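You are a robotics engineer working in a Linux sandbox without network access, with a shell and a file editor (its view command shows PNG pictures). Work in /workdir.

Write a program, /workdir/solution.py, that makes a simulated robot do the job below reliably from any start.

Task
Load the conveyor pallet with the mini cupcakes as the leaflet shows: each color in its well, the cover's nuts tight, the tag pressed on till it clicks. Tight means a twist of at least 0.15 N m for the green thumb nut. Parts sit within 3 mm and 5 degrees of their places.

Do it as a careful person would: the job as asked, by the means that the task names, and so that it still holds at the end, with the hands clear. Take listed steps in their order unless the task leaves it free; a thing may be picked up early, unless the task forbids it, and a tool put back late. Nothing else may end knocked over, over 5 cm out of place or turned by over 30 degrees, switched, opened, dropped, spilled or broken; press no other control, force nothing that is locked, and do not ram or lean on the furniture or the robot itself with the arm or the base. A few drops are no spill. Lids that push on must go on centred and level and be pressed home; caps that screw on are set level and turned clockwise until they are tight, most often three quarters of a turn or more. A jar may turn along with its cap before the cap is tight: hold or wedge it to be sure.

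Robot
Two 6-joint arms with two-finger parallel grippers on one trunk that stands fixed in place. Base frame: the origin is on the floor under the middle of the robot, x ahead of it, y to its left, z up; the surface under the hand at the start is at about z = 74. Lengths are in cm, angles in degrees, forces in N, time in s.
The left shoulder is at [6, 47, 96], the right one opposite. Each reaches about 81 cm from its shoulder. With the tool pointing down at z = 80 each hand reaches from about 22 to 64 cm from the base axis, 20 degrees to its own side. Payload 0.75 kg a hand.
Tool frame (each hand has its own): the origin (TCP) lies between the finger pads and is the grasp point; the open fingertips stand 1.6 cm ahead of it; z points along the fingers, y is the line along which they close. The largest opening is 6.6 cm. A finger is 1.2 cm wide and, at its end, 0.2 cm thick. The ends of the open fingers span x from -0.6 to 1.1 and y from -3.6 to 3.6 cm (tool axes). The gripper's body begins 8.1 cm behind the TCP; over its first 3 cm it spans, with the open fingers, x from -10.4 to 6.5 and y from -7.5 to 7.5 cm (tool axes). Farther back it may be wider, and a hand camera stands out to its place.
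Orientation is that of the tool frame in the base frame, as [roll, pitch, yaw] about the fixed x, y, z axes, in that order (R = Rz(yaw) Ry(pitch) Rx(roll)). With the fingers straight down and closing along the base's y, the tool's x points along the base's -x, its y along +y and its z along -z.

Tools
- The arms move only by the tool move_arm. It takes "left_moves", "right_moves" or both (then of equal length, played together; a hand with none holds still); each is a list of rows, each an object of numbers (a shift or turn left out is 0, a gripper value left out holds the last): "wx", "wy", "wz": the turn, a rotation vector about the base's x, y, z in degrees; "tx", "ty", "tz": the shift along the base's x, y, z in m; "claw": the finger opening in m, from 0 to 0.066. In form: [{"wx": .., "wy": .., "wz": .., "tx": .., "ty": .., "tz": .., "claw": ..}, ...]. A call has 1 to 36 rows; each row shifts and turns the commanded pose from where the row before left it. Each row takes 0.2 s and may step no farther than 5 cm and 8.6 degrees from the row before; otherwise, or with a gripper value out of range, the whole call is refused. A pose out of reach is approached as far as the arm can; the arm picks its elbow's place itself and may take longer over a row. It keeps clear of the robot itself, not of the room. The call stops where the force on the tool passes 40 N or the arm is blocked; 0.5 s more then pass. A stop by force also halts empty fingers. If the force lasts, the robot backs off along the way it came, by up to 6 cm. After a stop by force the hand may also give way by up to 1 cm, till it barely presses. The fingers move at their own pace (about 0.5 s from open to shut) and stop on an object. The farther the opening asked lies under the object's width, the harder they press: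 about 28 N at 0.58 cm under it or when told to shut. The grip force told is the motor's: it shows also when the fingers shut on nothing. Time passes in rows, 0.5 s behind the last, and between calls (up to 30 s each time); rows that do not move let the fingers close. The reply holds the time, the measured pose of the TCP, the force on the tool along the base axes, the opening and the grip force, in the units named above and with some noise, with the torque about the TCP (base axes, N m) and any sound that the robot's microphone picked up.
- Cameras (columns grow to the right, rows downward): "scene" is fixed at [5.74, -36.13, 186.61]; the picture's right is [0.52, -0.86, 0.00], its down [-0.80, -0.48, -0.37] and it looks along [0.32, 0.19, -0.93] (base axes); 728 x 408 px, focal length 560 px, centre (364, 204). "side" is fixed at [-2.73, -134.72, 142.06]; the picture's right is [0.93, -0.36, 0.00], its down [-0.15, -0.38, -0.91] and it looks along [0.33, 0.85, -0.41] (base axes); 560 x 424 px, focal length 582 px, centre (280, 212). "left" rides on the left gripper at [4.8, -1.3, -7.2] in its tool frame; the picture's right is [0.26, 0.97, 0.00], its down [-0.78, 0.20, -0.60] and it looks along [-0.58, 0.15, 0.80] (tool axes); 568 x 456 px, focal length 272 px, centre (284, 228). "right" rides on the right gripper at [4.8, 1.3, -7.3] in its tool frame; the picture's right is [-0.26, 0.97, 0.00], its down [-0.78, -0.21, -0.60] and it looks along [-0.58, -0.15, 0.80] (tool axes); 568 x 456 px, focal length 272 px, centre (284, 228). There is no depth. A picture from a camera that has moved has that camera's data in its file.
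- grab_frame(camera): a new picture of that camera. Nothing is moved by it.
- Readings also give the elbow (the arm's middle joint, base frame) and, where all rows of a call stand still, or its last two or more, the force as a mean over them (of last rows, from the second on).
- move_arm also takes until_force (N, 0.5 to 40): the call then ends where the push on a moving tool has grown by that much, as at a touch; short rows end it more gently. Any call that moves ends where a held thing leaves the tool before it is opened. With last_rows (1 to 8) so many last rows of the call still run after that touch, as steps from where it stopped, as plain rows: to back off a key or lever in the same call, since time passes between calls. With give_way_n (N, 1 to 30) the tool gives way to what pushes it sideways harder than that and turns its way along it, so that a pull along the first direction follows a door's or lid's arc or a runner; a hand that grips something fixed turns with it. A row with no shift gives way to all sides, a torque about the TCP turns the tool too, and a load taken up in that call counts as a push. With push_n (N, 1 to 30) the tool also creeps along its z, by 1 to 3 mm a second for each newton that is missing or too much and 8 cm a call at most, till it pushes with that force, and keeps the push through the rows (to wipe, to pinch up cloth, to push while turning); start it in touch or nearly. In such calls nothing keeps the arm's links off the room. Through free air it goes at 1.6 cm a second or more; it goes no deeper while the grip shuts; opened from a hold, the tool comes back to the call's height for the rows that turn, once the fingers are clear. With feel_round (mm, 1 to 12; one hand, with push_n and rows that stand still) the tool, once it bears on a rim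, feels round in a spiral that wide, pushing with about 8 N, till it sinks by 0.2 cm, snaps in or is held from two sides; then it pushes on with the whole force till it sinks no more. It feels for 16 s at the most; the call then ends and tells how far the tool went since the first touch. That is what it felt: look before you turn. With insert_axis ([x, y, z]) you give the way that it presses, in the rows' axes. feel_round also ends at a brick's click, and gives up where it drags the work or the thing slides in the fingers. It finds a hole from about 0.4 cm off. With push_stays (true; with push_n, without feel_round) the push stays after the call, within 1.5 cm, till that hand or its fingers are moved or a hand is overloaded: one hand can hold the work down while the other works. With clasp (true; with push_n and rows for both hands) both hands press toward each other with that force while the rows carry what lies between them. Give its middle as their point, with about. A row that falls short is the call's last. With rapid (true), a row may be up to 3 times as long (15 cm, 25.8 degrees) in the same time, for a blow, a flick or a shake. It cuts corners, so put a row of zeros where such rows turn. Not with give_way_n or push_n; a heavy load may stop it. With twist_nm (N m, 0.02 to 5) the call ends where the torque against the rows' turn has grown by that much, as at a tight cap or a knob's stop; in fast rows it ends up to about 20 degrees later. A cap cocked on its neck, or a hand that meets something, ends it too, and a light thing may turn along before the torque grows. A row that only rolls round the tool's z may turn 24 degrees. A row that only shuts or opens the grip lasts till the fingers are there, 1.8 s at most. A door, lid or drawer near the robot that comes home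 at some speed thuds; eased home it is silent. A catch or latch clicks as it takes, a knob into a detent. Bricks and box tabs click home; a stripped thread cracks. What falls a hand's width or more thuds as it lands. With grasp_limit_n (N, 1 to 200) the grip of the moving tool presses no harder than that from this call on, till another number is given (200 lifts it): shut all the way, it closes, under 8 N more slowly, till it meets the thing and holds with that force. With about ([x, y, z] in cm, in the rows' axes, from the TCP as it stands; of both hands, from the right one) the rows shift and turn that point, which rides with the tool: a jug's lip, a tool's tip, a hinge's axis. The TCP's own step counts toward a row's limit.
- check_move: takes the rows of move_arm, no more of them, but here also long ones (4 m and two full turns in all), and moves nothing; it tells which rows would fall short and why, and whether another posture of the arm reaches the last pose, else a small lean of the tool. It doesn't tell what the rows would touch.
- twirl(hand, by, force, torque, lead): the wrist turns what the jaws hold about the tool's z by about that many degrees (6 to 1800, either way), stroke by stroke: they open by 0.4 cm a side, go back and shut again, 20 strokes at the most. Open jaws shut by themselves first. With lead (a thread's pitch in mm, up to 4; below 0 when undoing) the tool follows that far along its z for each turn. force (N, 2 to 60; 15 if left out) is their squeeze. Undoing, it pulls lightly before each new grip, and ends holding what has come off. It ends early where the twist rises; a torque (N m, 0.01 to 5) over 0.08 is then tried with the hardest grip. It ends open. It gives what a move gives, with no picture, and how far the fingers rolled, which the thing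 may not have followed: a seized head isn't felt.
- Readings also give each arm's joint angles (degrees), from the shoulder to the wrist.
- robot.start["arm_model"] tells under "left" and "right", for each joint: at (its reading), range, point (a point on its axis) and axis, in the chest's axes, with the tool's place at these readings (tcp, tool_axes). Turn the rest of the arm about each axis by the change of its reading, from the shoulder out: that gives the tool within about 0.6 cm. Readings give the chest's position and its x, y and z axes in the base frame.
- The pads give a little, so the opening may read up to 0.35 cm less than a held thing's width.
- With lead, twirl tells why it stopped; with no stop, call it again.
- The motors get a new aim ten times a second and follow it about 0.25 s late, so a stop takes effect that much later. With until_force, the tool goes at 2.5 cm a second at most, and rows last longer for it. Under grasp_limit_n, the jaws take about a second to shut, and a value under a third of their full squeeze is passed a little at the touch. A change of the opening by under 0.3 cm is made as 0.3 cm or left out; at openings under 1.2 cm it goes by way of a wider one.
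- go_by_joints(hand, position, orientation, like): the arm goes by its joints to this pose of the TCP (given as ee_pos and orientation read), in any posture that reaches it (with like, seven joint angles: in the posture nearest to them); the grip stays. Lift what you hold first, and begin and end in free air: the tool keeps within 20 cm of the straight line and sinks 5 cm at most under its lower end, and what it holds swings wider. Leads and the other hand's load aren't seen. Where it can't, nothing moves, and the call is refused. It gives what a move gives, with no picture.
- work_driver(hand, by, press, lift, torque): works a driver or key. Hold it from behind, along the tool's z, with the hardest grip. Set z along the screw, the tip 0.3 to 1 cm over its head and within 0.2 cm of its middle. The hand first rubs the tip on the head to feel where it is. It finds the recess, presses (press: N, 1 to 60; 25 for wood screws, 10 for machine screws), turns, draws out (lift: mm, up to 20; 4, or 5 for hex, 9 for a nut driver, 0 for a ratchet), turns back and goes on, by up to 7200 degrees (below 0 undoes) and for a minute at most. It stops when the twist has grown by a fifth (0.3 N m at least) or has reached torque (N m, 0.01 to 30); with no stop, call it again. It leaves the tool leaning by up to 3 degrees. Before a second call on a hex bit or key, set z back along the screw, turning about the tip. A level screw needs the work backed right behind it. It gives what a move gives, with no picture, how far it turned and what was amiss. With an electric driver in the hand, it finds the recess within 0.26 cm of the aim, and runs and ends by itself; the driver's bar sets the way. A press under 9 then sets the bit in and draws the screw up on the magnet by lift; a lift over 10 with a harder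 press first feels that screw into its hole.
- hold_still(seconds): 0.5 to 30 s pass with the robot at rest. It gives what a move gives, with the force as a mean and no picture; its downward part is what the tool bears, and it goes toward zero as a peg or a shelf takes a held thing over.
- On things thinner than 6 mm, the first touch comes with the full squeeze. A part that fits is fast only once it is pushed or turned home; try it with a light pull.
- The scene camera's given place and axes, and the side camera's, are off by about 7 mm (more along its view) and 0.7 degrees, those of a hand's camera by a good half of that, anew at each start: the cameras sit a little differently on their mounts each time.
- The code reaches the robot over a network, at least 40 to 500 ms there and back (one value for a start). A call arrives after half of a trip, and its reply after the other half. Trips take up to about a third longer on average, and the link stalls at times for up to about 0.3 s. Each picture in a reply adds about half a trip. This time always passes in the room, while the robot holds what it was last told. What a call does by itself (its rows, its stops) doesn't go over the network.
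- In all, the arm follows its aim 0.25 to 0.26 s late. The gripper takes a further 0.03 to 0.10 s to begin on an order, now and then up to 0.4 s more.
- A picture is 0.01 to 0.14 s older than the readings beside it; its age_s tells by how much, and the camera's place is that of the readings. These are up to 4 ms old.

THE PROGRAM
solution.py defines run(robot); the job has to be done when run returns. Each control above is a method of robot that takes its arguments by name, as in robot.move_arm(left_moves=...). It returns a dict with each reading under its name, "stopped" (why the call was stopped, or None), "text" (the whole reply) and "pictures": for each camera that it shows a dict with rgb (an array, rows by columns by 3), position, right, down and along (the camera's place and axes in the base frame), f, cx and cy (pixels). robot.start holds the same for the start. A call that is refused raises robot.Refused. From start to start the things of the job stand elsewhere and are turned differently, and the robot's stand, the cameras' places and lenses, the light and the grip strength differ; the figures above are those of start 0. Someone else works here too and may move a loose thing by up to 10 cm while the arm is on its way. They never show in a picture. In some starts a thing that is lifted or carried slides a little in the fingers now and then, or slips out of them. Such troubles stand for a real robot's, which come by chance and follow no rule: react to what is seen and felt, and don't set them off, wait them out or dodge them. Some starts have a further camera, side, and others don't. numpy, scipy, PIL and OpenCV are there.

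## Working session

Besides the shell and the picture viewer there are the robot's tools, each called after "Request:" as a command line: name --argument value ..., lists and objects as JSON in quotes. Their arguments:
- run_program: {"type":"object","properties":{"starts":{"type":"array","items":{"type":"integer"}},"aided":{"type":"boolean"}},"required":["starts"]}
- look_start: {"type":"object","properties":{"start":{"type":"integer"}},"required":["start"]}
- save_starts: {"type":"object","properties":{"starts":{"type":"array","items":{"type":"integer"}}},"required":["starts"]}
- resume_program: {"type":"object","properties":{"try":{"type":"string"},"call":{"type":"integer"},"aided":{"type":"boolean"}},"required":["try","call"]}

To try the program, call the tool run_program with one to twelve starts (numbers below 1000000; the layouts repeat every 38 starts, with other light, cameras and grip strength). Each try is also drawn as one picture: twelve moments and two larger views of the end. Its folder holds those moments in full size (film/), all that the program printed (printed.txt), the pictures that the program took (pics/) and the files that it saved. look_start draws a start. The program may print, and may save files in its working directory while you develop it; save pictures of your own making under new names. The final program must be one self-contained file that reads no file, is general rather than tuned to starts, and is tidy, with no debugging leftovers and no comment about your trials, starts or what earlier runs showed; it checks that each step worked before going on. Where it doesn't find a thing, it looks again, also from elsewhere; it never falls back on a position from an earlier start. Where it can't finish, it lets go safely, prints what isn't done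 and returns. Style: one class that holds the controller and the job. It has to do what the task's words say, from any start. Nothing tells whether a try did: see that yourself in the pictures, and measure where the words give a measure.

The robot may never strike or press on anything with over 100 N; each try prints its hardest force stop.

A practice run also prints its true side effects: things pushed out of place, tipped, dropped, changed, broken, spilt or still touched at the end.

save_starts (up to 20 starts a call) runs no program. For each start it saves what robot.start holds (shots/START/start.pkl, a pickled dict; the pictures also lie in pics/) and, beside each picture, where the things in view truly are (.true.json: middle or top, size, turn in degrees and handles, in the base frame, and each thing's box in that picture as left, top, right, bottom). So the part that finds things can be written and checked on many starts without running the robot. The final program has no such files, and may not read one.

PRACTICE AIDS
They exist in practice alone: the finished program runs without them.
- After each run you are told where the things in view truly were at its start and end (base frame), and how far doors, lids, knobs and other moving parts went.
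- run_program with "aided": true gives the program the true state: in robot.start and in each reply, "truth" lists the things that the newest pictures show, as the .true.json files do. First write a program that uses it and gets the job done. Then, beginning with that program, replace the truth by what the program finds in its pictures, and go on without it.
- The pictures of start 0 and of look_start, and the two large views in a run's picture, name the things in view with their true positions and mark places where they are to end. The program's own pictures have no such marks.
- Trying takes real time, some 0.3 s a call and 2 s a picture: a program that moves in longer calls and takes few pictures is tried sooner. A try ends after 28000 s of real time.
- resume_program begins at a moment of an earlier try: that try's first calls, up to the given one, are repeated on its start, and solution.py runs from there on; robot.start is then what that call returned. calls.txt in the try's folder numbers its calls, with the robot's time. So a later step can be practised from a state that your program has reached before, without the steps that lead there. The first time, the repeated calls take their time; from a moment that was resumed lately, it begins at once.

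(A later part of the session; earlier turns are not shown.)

```bash
cd /workdir && cat > chk.py <<'EOF'
# rows: start | pallet x y yaw | nest x y yaw | pink white brown white brown pink (x y) | cover x y yaw | nut nut tag (x y)
import sys,numpy as np
W={'p':[(-6.8,3.4),(6.8,-3.4)],'w':[(0,3.4),(-6.8,-3.4)],'b':[(6.8,3.4),(0,-3.4)]}
for l in sys.stdin:
    v=[float(x) for x in l.split()]; s=int(v[0]); P=np.array(v[1:3]); z=lambda i:complex(*(np.array(v[i:i+2])-P))
    yaw=np.angle((z(22)-z(24))*np.sign(((z(22)-z(24))*np.exp(-1j*np.radians(v[3]))).real)); r=np.exp(-1j*yaw)
    d=lambda i,S:min(abs(z(i)*r-complex(*q)) for q in S); a=lambda t:abs((t-v[3]+90)%180-90)
    print(s,'nest %.2f/%d'%(d(4,[(0,0)]),a(v[6])),'cakes',' '.join('%.2f'%d(7+2*k,W[c]) for k,c in enumerate('pwbwbp')),'cover %.2f/%d'%(d(19,[(0,0)]),a(v[21])),'nuts',*('%.2f'%d(i,[(13.7,0),(-13.7,0)]) for i in(22,24)),'tag %.2f'%d(26,[(13.8,-5.6)]))
EOF
python3 chk.py <<'EOF'
2025 39.9 2.3 -87 39.9 2.4 93 36.7 -4.5 36.2 9.0 36.5 2.2 43.1 2.6 43.4 -4.3 42.9 9.4 39.9 2.3 -87 39.2 16.0 40.5 -11.4 35.0 -11.8
2026 43.5 -3.5 -86 43.5 -3.4 -87 40.4 -10.6 39.6 3.2 47.3 -10.1 46.7 -3.3 40.1 -3.6 46.6 3.6 43.5 -3.5 -86 44.3 -17.2 42.6 10.2 38.8 -17.6
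2027 46.4 -6.3 -81 46.4 -6.3 99 48.8 0.9 49.6 -5.8 50.6 -12.6 41.8 -0.1 43.1 -6.7 44.1 -13.6 46.4 -6.2 -81 48.6 -19.8 44.3 7.2 43.1 -20.8
2028 45.2 -5.0 -87 45.2 -5.0 -87 42.2 -12.0 41.5 1.5 48.9 -11.6 48.5 -4.7 41.8 -5.2 48.2 2.1 45.3 -5.1 93 46.1 -18.7 44.4 8.7 40.5 -19.1
2029 46.3 -5.2 -87 46.2 -5.1 93 43.0 -12.1 42.5 1.6 42.9 -5.4 49.6 -5.0 49.9 -11.9 49.2 1.7 46.4 -5.2 93 45.5 8.5 47.0 -18.8 41.4 -19.2
2030 44.3 -5.3 -89 44.3 -5.2 91 41.1 -12.2 40.8 1.5 47.7 -12.1 47.6 -5.3 40.9 -5.4 47.7 1.5 44.4 -5.2 -89 44.1 8.4 44.6 -19.0 39.0 -19.2
2031 44.9 -5.1 -84 44.8 -5.1 96 42.1 -12.4 40.9 1.3 48.9 -11.5 48.2 -4.6 41.5 -5.4 47.5 2.1 45.0 -5.1 -84 43.5 8.5 46.3 -18.7 40.8 -19.4
2032 46.4 -4.6 -88 46.3 -4.7 92 49.4 2.1 42.7 2.0 50.0 -11.3 49.6 -4.6 42.9 -4.8 43.1 -11.6 46.4 -4.6 -88 45.8 9.1 46.9 -18.3 41.3 -18.6
2033 41.5 -1.9 -78 41.4 -1.9 -78 39.5 -9.2 36.8 4.2 46.1 -8.0 44.7 -1.4 38.0 -2.5 43.5 5.5 41.6 -1.9 -78 44.2 -15.3 38.7 11.5 38.8 -16.5
2034 44.0 -7.3 -87 43.9 -7.4 93 40.8 -14.3 40.2 -0.7 40.5 -7.5 47.3 -7.2 47.6 -14.0 47.0 -0.5 43.9 -7.4 -87 44.7 -21.0 43.2 6.4 39.2 -21.4
2035 39.6 -1.7 -92 39.6 -1.6 -92 43.3 5.1 36.6 5.4 42.6 -8.6 42.9 -1.8 36.3 -1.3 35.8 -8.2 39.7 -1.6 -92 40.2 12.0 39.1 -15.3 33.5 -15.2
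2036 45.8 -3.0 -94 45.8 -3.0 86 49.6 3.5 42.7 4.1 48.6 -10.0 49.0 -3.2 42.3 -2.6 41.9 -9.6 45.7 -2.9 -94 46.6 10.7 44.9 -16.6 39.3 -16.4
EOF
```

```text
2025 nest 0.10/0 cakes 0.20 0.07 0.06 0.24 0.22 0.16 cover 0.00/0 nuts 0.05 0.05 tag 0.06
2026 nest 0.10/1 cakes 0.16 0.15 0.03 0.19 0.11 0.16 cover 0.00/0 nuts 0.06 0.06 tag 0.04
2027 nest 0.00/0 cakes 0.12 0.16 0.26 0.17 0.15 0.05 cover 0.10/0 nuts 0.05 0.06 tag 0.06
2028 nest 0.00/0 cakes 0.03 0.14 0.12 0.13 0.01 0.11 cover 0.14/0 nuts 0.06 0.06 tag 0.04
2029 nest 0.14/0 cakes 0.29 0.20 0.01 0.10 0.19 0.14 cover 0.10/0 nuts 0.05 0.09 tag 0.11
2030 nest 0.10/0 cakes 0.08 0.07 0.14 0.12 0.04 0.14 cover 0.14/0 nuts 0.05 0.05 tag 0.05
2031 nest 0.10/0 cakes 0.22 0.08 0.08 0.17 0.05 0.12 cover 0.10/0 nuts 0.03 0.03 tag 0.06
2032 nest 0.14/0 cakes 0.26 0.07 0.08 0.24 0.12 0.19 cover 0.00/0 nuts 0.05 0.05 tag 0.06
2033 nest 0.10/0 cakes 0.06 0.12 0.16 0.23 0.19 0.07 cover 0.10/0 nuts 0.06 0.05 tag 0.05
2034 nest 0.14/0 cakes 0.18 0.03 0.11 0.13 0.19 0.18 cover 0.14/0 nuts 0.05 0.06 tag 0.04
2035 nest 0.10/0 cakes 0.15 0.21 0.13 0.10 0.28 0.20 cover 0.14/0 nuts 0.05 0.10 tag 0.08
2036 nest 0.00/0 cakes 0.08 0.16 0.17 0.19 0.22 0.09 cover 0.14/0 nuts 0.06 0.09 tag 0.06
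```

View /workdir/runs/042_start2033/film.png

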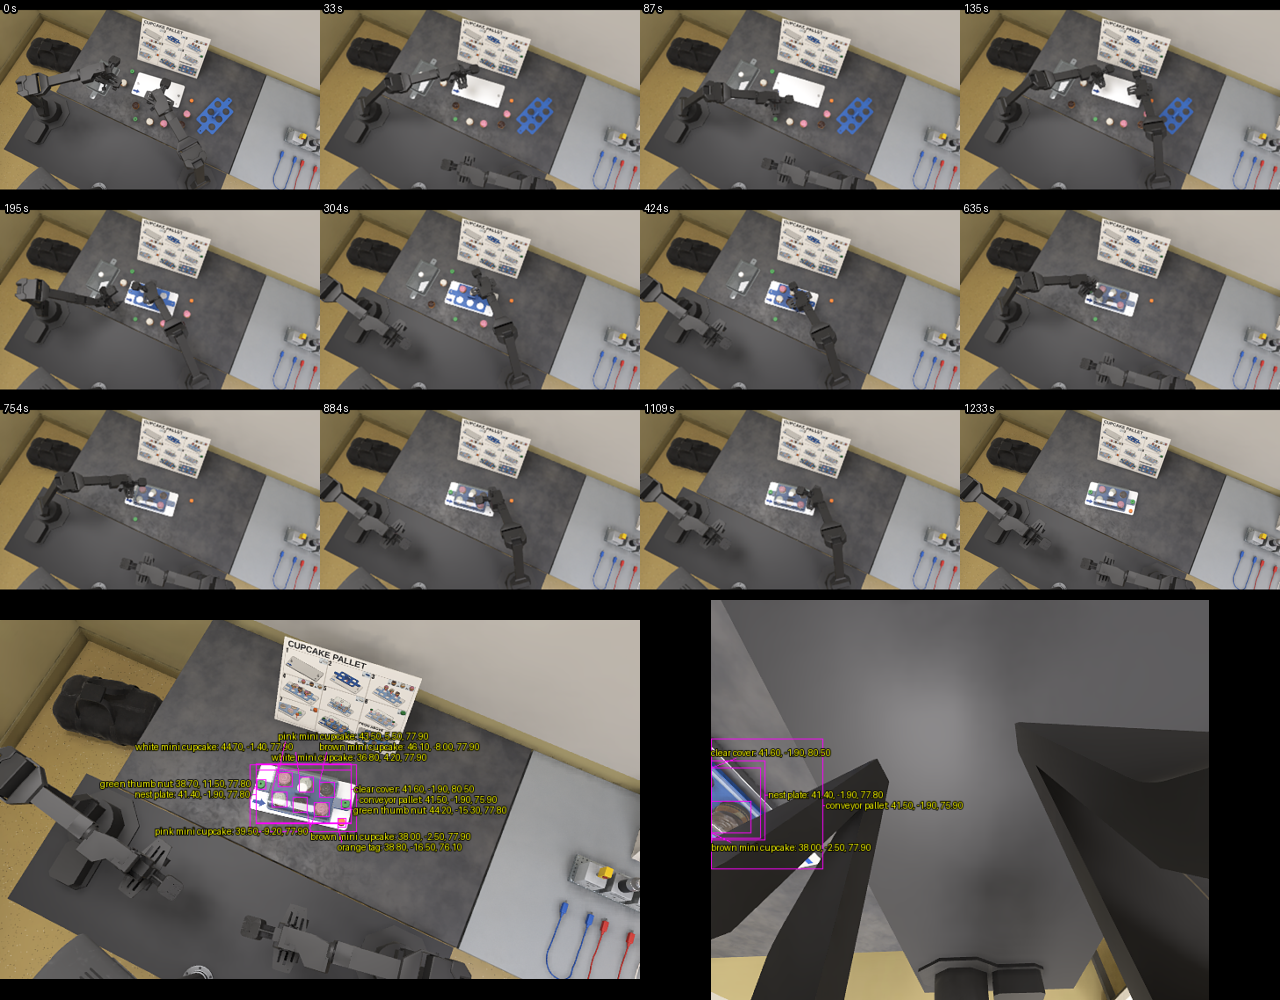

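```bash
cd /workdir && cat src/*.py | cmp - solution.py && cmp solution.py sol_042.py && wc -l solution.py && python -m py_compile solution.py && grep -n "^class \|^def run\|open(\|truth\|savez\|imwrite\|pickle" solution.py; ls
```

```text
1663 solution.py
721:class PalletLoader:
1662:def run(robot):
__pycache__
a.png
a1.py
a10.py
a2.py
a3.py
a4.py
a5.py
a6.py
a7.py
a8.py
a9.py
an.py
b1.py
b2.py
c1.py
c2.py
c3.py
c4.py
c5.py
c6.py
c7.py
cb.py
cb2.py
chk.py
co.py
cupev.py
cv1.py
cv2_.py
cv3.py
cv4.py
d1.py
d2.py
d3.py
d4.py
d5.py
d6.py
dall.sh
dry.py
dryrun
e0.py
e1.py
e10.py
e11.py
e12.py
e13.py
e2.py
e3.py
e4.py
e5.py
e6.py
e7.py
e8.py
e9.py
ed.py
exp_base.py
exp_head.py
ff.py
fits.pkl
fitstand.py
kin.py
labsrc.py
leaflets.pkl
lg.sh
lib0.py
mk.sh
mont.py
np2.py
np3.py
np_.py
nutt.py
nw.py
nw2.py
oviews.pkl
p.py
p1.py
pics
plot.py
pv.py
refit.py
rolls.sh
runs
shots
sol_032.py
sol_037.py
sol_042.py
solution.py
src
src_027
src_030
src_031
src_034
src_037
st.py
start0
t.py
t1.py
tools.py
v
v.py
views.pkl
wd.py
zoom.py
zz.py
```

```bash
cd /workdir && sed -n 1,420p solution.py
```

```text
"""Loads the conveyor pallet with mini cupcakes, as its leaflet shows.

One Kalman filter holds the errors of the arms and cameras and the poses of all things; every picture corrects it by
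fitting the parts' edges. The pallet is first drawn to where the hands reach its studs. Then come the leaflet's steps:
nest, two rows of cupcakes, cover, thumb nuts, tag. Each is checked; after a mishap the robot looks anew and redoes it.

Lengths are in cm and angles in radians unless a name says otherwise. A pose is a 4 x 4 matrix.
"""
from itertools import combinations
from types import SimpleNamespace

import cv2
import numpy as np
from scipy.spatial.transform import Rotation

inv, norm, rad = np.linalg.inv, np.linalg.norm, np.radians

TABLE = 74.0
STAND = (16.2, 84.2)              # x and z of the edge of the robot's own stand
BULK = [(x, y, z) for x, y in ((1.8, 6.2), (1.8, -6.2), (-1.8, 6.2), (-1.8, -6.2)) for z in (-5, -11)] + [
    (5, 0, -8.7), (5, 0, -12.7), (0, 1.4, 1.6), (0, -1.4, 1.6)]      # what an arm keeps clear of it, in the tool's axes
HANDS = ("left", "right")
SIDE = {"left": 1.0, "right": -1.0}
SHOULDER = {hand: np.array([6.0, 47.0 * SIDE[hand], 96.0]) for hand in HANDS}
OTHER = dict(zip(HANDS, HANDS[::-1]))
UPPER_ARM, FOREARM, HAND_LENGTH = np.array([6.0, 0.0, 30.0]), 30.0, 20.0
REACH = 59.6                      # shoulder to wrist, with the elbow still a little bent
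EASY_REACH = 58.0                 # and with it bent enough for fine moves
OPEN = 6.6
DOWN = np.diag([-1.0, 1.0, -1.0])
UP = np.array([0.0, 0.0, 1.0])

DRIFT = np.array([0.06, 0.06, 0.08, 0.15, 0.15, 0.12])     # degrees that a joint's error wanders with the posture
SAG = rad([0.0, 0.145, 0.135, 1.0, 0.75, 0.0])             # per N m of the arm's own weight
FRICTION = rad([0.27, 0.25, 0.29, 0.06, 0.13, 0.21])
LOAD_FRICTION = rad([0.0, 0.05, 0.02, 0.0, 0.0, 0.0])

SLACK_HELD = np.r_[0.3, 0.3, 0.3, rad([4.0, 4.0, 3.0])]    # how far a thing may have shifted unnoticed
SLACK_SLID = np.r_[0.3, 0.3, 1.0, rad([4.0, 4.0, 3.0])]
SLACK_RESTING = np.r_[0.6, 0.6, 0.0, rad([0.0, 0.0, 3.0])]
SLACK_ASKEW = np.r_[0.0, 0.0, 0.3, rad([0.0, 1.5, 0.4])]  # a plate may rest on one stud
SLACK_FALLEN = np.r_[0.8, 0.8, 0.8, rad([8.0, 5.0, 4.0])]

# ---------------------------------------------------------------- geometry

def rot(vector):
    return cv2.Rodrigues(np.asarray(vector, float))[0]


def rot_z(angle):
    return rot([0.0, 0.0, angle])


def rot_vector(matrix):
    return Rotation.from_matrix(matrix[:3, :3]).as_rotvec()


def frame(place=(0, 0, 0), turn=np.eye(3)):
    pose = np.eye(4)
    pose[:3, :3], pose[:3, 3] = turn, place
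    return pose


def upright(place, yaw=0.0):
    return frame(place, rot_z(yaw))


def yaw_of(pose):
    return np.arctan2(pose[1, 0], pose[0, 0])


def wrap(angle, period=2 * np.pi):
    return (angle + period / 2) % period - period / 2


def apply(pose, points):
    return np.asarray(points, float) @ pose[:3, :3].T + pose[:3, 3]


def raised(pose, by):
    return frame(UP * by) @ pose


def backed(pose, by):
    return pose @ frame(-UP * by)


def nudge(step):
    return frame(step[:3], rot(step[3:]))


def twists(pose):
    """Maps a small step in the pose's own axes to a twist about the base frame's origin."""
    turn = pose[:3, :3]
    return np.block([[turn, np.cross(pose[:3, 3], turn.T).T], [np.zeros((3, 3)), turn]])


def tool_pose(place, heading, lean=0.0):
    """Fingers down, the camera behind them as seen along the heading, the tips leaning ahead."""
    return frame(place, rot_z(heading) @ rot([0.0, -lean, 0.0]) @ DOWN)


def bearing(hand, place):
    offset = np.asarray(place)[:2] - SHOULDER[hand][:2]
    return np.arctan2(offset[1], offset[0])


def away(hand, pose):
    return norm(pose[:2, 3] - SHOULDER[hand][:2])


def nearest_hand(pose):
    return min(HANDS, key=lambda hand: away(hand, pose))


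def lean_for(hand, pose):
    """Roughly the degrees by which the hand has to lean to reach there."""
    return np.degrees(np.arcsin(np.clip((away(hand, pose) - 57.5) / HAND_LENGTH, 0, 1)))


# ---------------------------------------------------------------- kinematics

def forward(hand, joints):
    """The tool's pose, and each joint's axis and a point on it."""
    pose, axes, points = frame(SHOULDER[hand]), [], []
    links = (0 * UP, UPPER_ARM, 0 * UP, FOREARM * UP, 0 * UP, HAND_LENGTH * UP)
    for angle, axis, link in zip(joints, (2, 1, 1, 2, 1, 2), links):
        axes.append(pose[:3, axis])
        points.append(pose[:3, 3])
        pose = pose @ frame(turn=rot(angle * np.eye(3)[axis])) @ frame(link)
    return pose, np.array(axes), np.array(points)


def wrist_of(pose):
    return pose[:3, 3] - HAND_LENGTH * pose[:3, 2]


def inverse(hand, pose):
    offset = wrist_of(pose) - SHOULDER[hand]
    upper, crook = norm(UPPER_ARM), np.arctan2(UPPER_ARM[0], UPPER_ARM[2])
    bend = np.arccos(np.clip((offset @ offset - upper ** 2 - FOREARM ** 2) / (2 * upper * FOREARM), -1, 1))
    swing = np.arctan2(offset[1], offset[0])
    lift = (np.arctan2(norm(offset[:2]), offset[2]) - crook
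            - np.arctan2(FOREARM * np.sin(bend), upper + FOREARM * np.cos(bend)))
    rest = (rot_z(swing) @ rot([0.0, lift + bend + crook, 0.0])).T @ pose[:3, :3]
    return np.array([swing, lift, bend + crook, np.arctan2(rest[1, 2], rest[0, 2]),
                     np.arccos(np.clip(rest[2, 2], -1, 1)), np.arctan2(rest[2, 1], -rest[2, 0])])


def reachable(hand, pose, spare=0.0):
    if not 22 < norm(wrist_of(pose) - SHOULDER[hand]) < REACH - spare:
        return False
    joints = np.degrees(inverse(hand, pose))
    return joints[1] < 68.3 and abs(joints[3]) < 100 and 12 < joints[4] < 120 and abs(joints[5]) < 165


def jacobian(hand, joints):
    """The TCP's shift and turn for each joint."""
    pose, axes, points = forward(hand, joints)
    return np.vstack([np.cross(axes, pose[:3, 3] - points).T, axes.T])


def pose_error(goal, pose):
    return np.r_[goal[:3, 3] - pose[:3, 3], rot_vector(goal[:3, :3] @ pose[:3, :3].T)]


def row_of(step):
    return dict(zip(("tx", "ty", "tz", "wx", "wy", "wz"), np.r_[step[:3] / 100, np.degrees(step[3:])].tolist()))


def gravity_torques(hand, joints):
    """Rough torques of the arm's own weight on its joints, in N m."""
    pose, axes, points = forward(hand, joints)
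    masses = (((points[1] + points[2]) / 2, 2), ((points[2] + points[4]) / 2, 4),
              (0.55 * points[4] + 0.45 * pose[:3, 3], 6))
    torques = np.zeros(6)
    for centre, count in masses:
        torques[:count] += (axes[:count] * np.cross(centre - points[:count], -0.09 * UP)).sum(1)
    return torques


def read_joints(hand, reply):
    """The joint angles, refined by the finer reading of the tool's pose."""
    mirror = -SIDE[hand]
    joints = rad(np.delete(reply[hand + "_joint angles"], 2)) * [mirror, 1, 1, mirror, 1, mirror]
    read = frame(reply[hand + "_ee_pos"],
                 Rotation.from_euler("xyz", reply[hand + "_orientation"], degrees=True).as_matrix())
    weight = 1 / np.r_[[0.01] * 3, [0.0006] * 3]
    rows = np.vstack([weight[:, None] * jacobian(hand, joints), np.eye(6) / 0.0006])
    wanted = np.r_[weight * pose_error(read, forward(hand, joints)[0]), np.zeros(6)]
    return joints + np.linalg.lstsq(rows, wanted, rcond=None)[0]


def path_between(hand, start, goal, step):
    """Poses from start to goal, eased at both ends; the hand turns the way that its wrist can."""
    def angles(pose):
        heading, pitch, roll = Rotation.from_matrix(pose[:3, :3] @ DOWN).as_euler("ZYX")
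        swing = bearing(hand, wrist_of(pose))
        return np.array([swing + wrap(heading - swing), pitch, roll])
    first, turn = angles(start), angles(goal) - angles(start)
    shift = goal[:3, 3] - start[:3, 3]
    count = int(np.ceil(1.25 * max(norm(shift) / step, norm(turn) / rad(2.0 * step + 0.5), 0.1)))
    pace = np.minimum(np.minimum(np.arange(count) + 1, count - np.arange(count)), max(1, count // 5))
    nearest = min(26, *(norm((wrist_of(pose) - SHOULDER[hand])[:2]) for pose in (start, goal)))
    poses = []
    for part in np.cumsum(pace) / pace.sum():
        pose = frame(start[:3, 3] + part * shift,
                     Rotation.from_euler("ZYX", first + part * turn).as_matrix() @ DOWN)
        offset = wrist_of(pose) - SHOULDER[hand]
        radius = np.clip(norm(offset[:2]), nearest, np.sqrt((REACH + 0.4) ** 2 - offset[2] ** 2))
        pose[:2, 3] += offset[:2] * (radius / norm(offset[:2]) - 1)
        poses.append(pose)
    return poses


PARKED = {hand: tool_pose([1, 19.5 * SIDE[hand], 100], rad(-100) * SIDE[hand]) for hand in HANDS}

# ---------------------------------------------------------------- pictures

TINTS = {                         # weights of red, green and blue, and of the brightness
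    "light": (0, 0, 0, 1), "pale": (0, 0, 0, 1), "dark": (0, 0, 0, -1), "blue": (-1.5, 0, 1.5, 0),
    "green": (-1, 2, -1, 0), "orange": (1.2, 0, -1.2, 0), "pink": (2, -1.5, -0.5, 0), "white": (2, -1, -1, 1),
    "brown": (2, -1, -1, -0.5),
}


def project(picture, points):
    """Pixels of points given in the camera's axes."""
    depth = np.maximum(points[..., 2:], 0.5)
    return picture["f"] * points[..., :2] / depth + [picture["cx"] - 0.5, picture["cy"] - 0.5]


def sample(image, pixels):
    pixels = np.asarray(pixels, np.float32)
    return cv2.remap(image, pixels[..., 0], pixels[..., 1], cv2.INTER_LINEAR, borderMode=cv2.BORDER_REPLICATE)


def tint(rgb, name):
    """One plane of a picture in which things of the named colour stand out, on a like scale for all."""
    red, green, blue = np.moveaxis(np.asarray(rgb, np.float32), -1, 0)
    level = red + green + blue + 45
    *weights, light = TINTS[name]
    if name == "pale":              # deep blue counts as dark, however it is lit
        light = np.clip(2 - 8 * (blue - red) / level, 0, 1)
    return (weights[0] * red + weights[1] * green + weights[2] * blue) / level + light * np.sqrt(level / 810)


def ring(x, y, radius, count=None):
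    count = count or max(12, int(radius * 16))
    angles = 2 * np.pi * np.arange(count) / count
    return np.stack([x + radius * np.cos(angles), y + radius * np.sin(angles)], 1)


def rounded(corners, step=0.4):
    """The outline of a polygon whose corners are given as x, y and radius, counter-clockwise."""
    corners = np.array(corners, float)
    points = []
    for before, (*corner, radius), after in zip(np.roll(corners, 1, 0), corners, np.roll(corners, -1, 0)):
        back, ahead = [(other[:2] - corner) / norm(other[:2] - corner) for other in (before, after)]
        for angle in np.linspace(0, np.pi / 2, 5 if radius else 1):
            points.append(corner + radius * (back * (1 - np.sin(angle)) + ahead * (1 - np.cos(angle))))
    return np.concatenate([np.linspace(a, b, int(np.ceil(norm(b - a) / step)), endpoint=False)
                           for a, b in zip(points, points[1:] + points[:1])])


def flat_edge(outline, z):
    """The middles and the lengthwise steps of a closed outline; the thing lies to the left of each step."""
    steps = np.roll(outline, -1, 0) - outline
    return np.c_[outline + steps / 2, np.full(len(steps), z)], np.c_[steps, np.zeros(len(steps))]


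def plate_edge(outline, low, high, eye):
    """The silhouette of a plate: its lower edge where the side faces the eye, else its upper edge."""
    points, steps = flat_edge(outline, high)
    points[(np.cross(steps, UP) * (eye - points)).sum(1) > 0, 2] = low
    return points, steps


def round_edge(profile, eye):
    """The silhouette of a convex body of revolution, given as pairs of radius and height."""
    return hull_edge(np.concatenate([np.c_[ring(0, 0, radius, 32), np.full(32, z)] for radius, z in profile]), eye)


def hull_edge(points, eye):
    """The silhouette of the convex body that the points span."""
    along = points.mean(0) - eye
    across = np.cross(along, [0.6, 0.8, 0.01])
    axes = np.array([v / norm(v) for v in (across, np.cross(along, across), along)])
    seen = (points - eye) @ axes.T
    order = cv2.convexHull((1000 * seen[:, :2] / seen[:, 2:]).astype(np.float32), clockwise=True, returnPoints=False)
    hull = points[order[:, 0]]
    hull = np.concatenate([np.linspace(a, b, int(np.ceil(norm(b - a) / 0.3)), endpoint=False)
                           for a, b in zip(hull, np.roll(hull, -1, 0))])
    steps = np.roll(hull, -1, 0) - hull
    return hull + steps / 2, steps


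# ---------------------------------------------------------------- the parts
# A part's frame lies in the middle of its underside; the pallet's x follows its arrow. A solid is an upright
# prism with round corners: x, y, half length, half width, corner radius, bottom, top.

PALLET_TOP = 1.2
STUDS = ((13.7, 0.0), (-13.7, 0.0))
STUD_TOP = 3.8
PIN, PIN_TOP = (13.8, -5.6), 2.0
SEAT = {"cupcake": PALLET_TOP, "tag": PALLET_TOP, "nest": 2.0, "cover": 2.6, "nut": 3.0}      # heights over the table
ARROW = rounded([(-15.4, -5.77, 0), (-12.97, -5.77, 0), (-12.97, -6.68, 0), (-11.0, -5.2, 0),
                 (-12.97, -3.72, 0), (-12.97, -4.6, 0), (-15.4, -4.6, 0)])
PALLET_OUTLINE = rounded([(16, 7.8, 1.2), (-16, 7.8, 1.2), (-16, -7.8, 1.2), (16, -7.8, 1.2)])
HALF_PLATE = [(10.4, -7, 1), (10.4, -1.7, 0), (15.4, -1.7, 1), (15.4, 1.7, 1), (10.4, 1.7, 0), (10.4, 7, 1)]
PLATE_OUTLINE = rounded(HALF_PLATE + [(-x, -y, radius) for x, y, radius in HALF_PLATE])
WELLS = ((-6.8, 3.4, "pink"), (0.0, 3.4, "white"), (6.8, 3.4, "brown"),          # the leaflet's step 3
         (-6.8, -3.4, "white"), (0.0, -3.4, "brown"), (6.8, -3.4, "pink"))       # and its step 4
STEPS = [[SimpleNamespace(kind=kind, colour=colour, pose=frame((x, y, SEAT[kind]))) for x, y, colour in seats]
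         for kind, seats in (("nest", [(0, 0, None)]), ("cupcake", WELLS[:3]), ("cupcake", WELLS[3:]),
                             ("cover", [(0, 0, None)]), ("nut", [(*stud, "green") for stud in STUDS]),
                             ("tag", [(*PIN, "orange")]))]                       # the seats that each step fills
PROFILES = {                                                                    # radius and height
    "cupcake": ((1.7, 0), (2.26, 2.3), (1.9, 3.87), (1.2, 4.5), (0.45, 5.05)),
    "nut": ((1.3, 0.4), (1.37, 0.5), (1.37, 1.45), (1.2, 1.6)),
    "tag": ((1.2, 0), (1.2, 1.72), (1.12, 1.8)),
    "knob": ((1.6, 6.1), (1.6, 7.55), (1.47, 7.68)),
}
ROUGHNESS = {"cupcake": 0.1, "nut": 0.03, "leaflet": 0.15}
COLOURS = {                       # against the table: least and most brightness, red over green, green over blue
    "pink": (1.6, 9.0, 0.38, -0.09), "white": (1.9, 9.0, 0.04, 0.06), "brown": (0.6, 0.95, 0.25, 0.08),
    "green": (1.1, 2.0, -0.6, 0.57), "orange": (1.3, 3.0, 0.62, 0.48),
}
LEAFLET_SLOPE = 0.51              # its frame lies in the middle of its foot, and it leans back along y
SOLIDS = {
    "pallet": [(0, 0, 16, 7.8, 1.2, 0, PALLET_TOP - 0.05)] + [(x, y, 0.3, 0.3, 0.3, 1, STUD_TOP) for x, y in STUDS]
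              + [(x, y, 0.8, 0.8, 0.8, 1, SEAT["nest"]) for x, y in STUDS],
    "nest": [(0, 0, 10.4, 7, 1, 0, 0.55), (0, 0, 15.4, 1.7, 1, 0, 0.55), (0, 0, 2.5, 0.6, 0.1, 0, 3.6)],
    "cover": [(0, 0, 9.9, 6.5, 1, 0, 6.2), (0, 0, 10.4, 7, 1, 0, 0.3), (0, 0, 15.4, 1.7, 1, 0, 0.3),
              (0, 0, 1.6, 1.6, 1.6, 6, 7.8)],
    "cupcake": [(0, 0, 2.25, 2.25, 2.25, 0, 4.0), (0, 0, 1.4, 1.4, 1.4, 0, 5.3)],
    "nut": [(0, 0, 1.37, 1.37, 1.37, 0, 1.6)],
    "tag": [(0, 0, 1.2, 1.2, 1.2, 0, 1.8)],
    "hand": [(-2, 0, 11, 6, 5, -25, -5), (0, 0, 4.5, 9.5, 2, -13, -5), (0, 0, 4, 6, 2, -5, 2)],  # with room round it
    "stud": [(0, 0, 0.3, 0.3, 0.3, 0, STUD_TOP)],
    "leaflet": [(0, LEAFLET_SLOPE * z + 4, 21, 4, 0, 0, z + 3) for z in range(0, 27, 3)],
}

# A finger's convex pieces in the tool's axes. Each triple gives x, thickness and z of two corners.
TIP = 1.68
FINGER = [np.array([(x, y, z) for x, thick, z in corners for y in (0, thick)]) for corners in (
    ((0.84, 0.14, TIP), (-0.14, 0.14, TIP), (1.43, 1.15, -1.0), (-0.65, 1.15, -1.0)),
    ((0.8, 0.15, TIP), (-0.2, 0.15, TIP), (2.0, 2.0, -3.0), (-2.8, 2.3, -4.3), (-2.8, 2.3, -5.2)),
    ((2.3, 2.2, -3.2), (2.9, 2.3, -3.9), (2.9, 2.3, -5.0), (2.5, 2.3, -6.5), (-2.5, 2.3, -6.5), (-2.8, 2.3, -4.3)))]


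def name_of(part):
    return f"{part.colour} {part.kind}" if part.colour else part.kind


def distance_to(solids, points):
    """How far each point lies outside the solids; below zero inside."""
    nearest = np.full(points.shape[:-1], np.inf)
    for x, y, half_x, half_y, radius, low, high in solids:
        flat = np.abs(points[..., :2] - (x, y)) - (half_x - radius, half_y - radius)
        side = norm(np.maximum(flat, 0), axis=-1) + np.minimum(flat.max(-1), 0) - radius
        over = np.abs(points[..., 2] - (low + high) / 2) - (high - low) / 2
        outside = np.hypot(np.maximum(side, 0), np.maximum(over, 0))
        nearest = np.minimum(nearest, outside + np.minimum(np.maximum(side, over), 0))
    return nearest


def edges_of(thing, eye):
    """A part's edges as seen from the eye: for each the tint that is high inside it, points and steps."""
    if thing.kind == "fingers":
        edges = [hull_edge((FINGER[0] + [0, OPEN / 2, 0]) * [1, side, 1], eye) for side in (-1, 1)]
        return [("dark", points[points[:, 2] > 0], steps[points[:, 2] > 0]) for points, steps in edges]
    if thing.kind == "pallet":
        return [("light", *flat_edge(PALLET_OUTLINE, PALLET_TOP - 0.05)),
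                ("light", *flat_edge(ARROW[::-1], PALLET_TOP))]
    if thing.kind == "leaflet":
        points, steps = flat_edge(rounded([(-21, 0, 0), (21, 0, 0), (21, 8, 0), (-21, 8, 0)]), 0.0)
        points[:, 2], steps[:, 2] = points[:, 1] / LEAFLET_SLOPE, steps[:, 1] / LEAFLET_SLOPE
        return [("light", points[points[:, 1] < 7.9], steps[points[:, 1] < 7.9])]
    if thing.kind == "nest":
        wells = [ring(x, y, 2.17)[::-1] for x, y, _ in WELLS]
        return [("blue", *plate_edge(outline, 0, 0.55, eye)) for outline in [PLATE_OUTLINE] + wells]
    if thing.kind == "cover":
        points, steps = plate_edge(PLATE_OUTLINE, 0, 0.25, eye)
        clear = norm((points + (eye - points) * 7 / eye[2])[:, :2], axis=1) > 2.1          # of the knob
        return [("pale", points[clear], steps[clear]), ("white", *round_edge(PROFILES["knob"], eye))]
    points, steps = round_edge(PROFILES[thing.kind], eye)
    clear = points[:, 2] > (2.0 if thing.kind == "cupcake" else -1.0)
    return [(thing.colour, points[clear], steps[clear])]


def obscured(thing, points, eye, others):
    """Which points on a part's edges are hidden from the eye or, on a pale part, have nothing dark behind them.
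    The other things are given by their kind and the inverse of their pose."""
    rays = (points - eye) / norm(points - eye, axis=1)[:, None]
    lost = np.zeros(len(points), bool)
    before = points[:, None] - rays[:, None] * np.geomspace(0.5, 12, 24)[:, None]
    for kind, into in others:
        lost |= (distance_to(SOLIDS[kind][-1:] if kind == "cover" else SOLIDS[kind], apply(into, before)) < 0.1).any(1)
    if thing.kind == "cover" or thing.colour == "white":
        depths = np.geomspace(0.15, 50, 50)
        behind = points[:, None] + rays[:, None] * depths[:, None]
        dark, pale = behind[..., 2] < TABLE, np.tile(depths == depths[-1], (len(points), 1))
        for kind, into in others:
            if kind == "nest":
                dark |= distance_to(SOLIDS[kind], apply(into, behind)) < 0
            elif kind == "pallet":
                pale |= distance_to(SOLIDS[kind][:1], apply(into, behind)) < 0.5 + 0.04 * depths
            elif kind != "cover":
                pale |= distance_to(SOLIDS[kind], apply(into, behind)) < 0.05 + 0.04 * depths
        lost |= pale[np.arange(len(points)), (dark | pale).argmax(1)]
    return lost


def finger_mask(picture, mount, opening):
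    """Where a hand's own fingers stand in its picture."""
    mask = np.zeros(picture["rgb"].shape[:2], np.uint8)
    for side in (-1, 1):
        for piece in FINGER:
            corners = apply(inv(mount), (piece + [0, opening / 2, 0]) * [1, side, 1])
```

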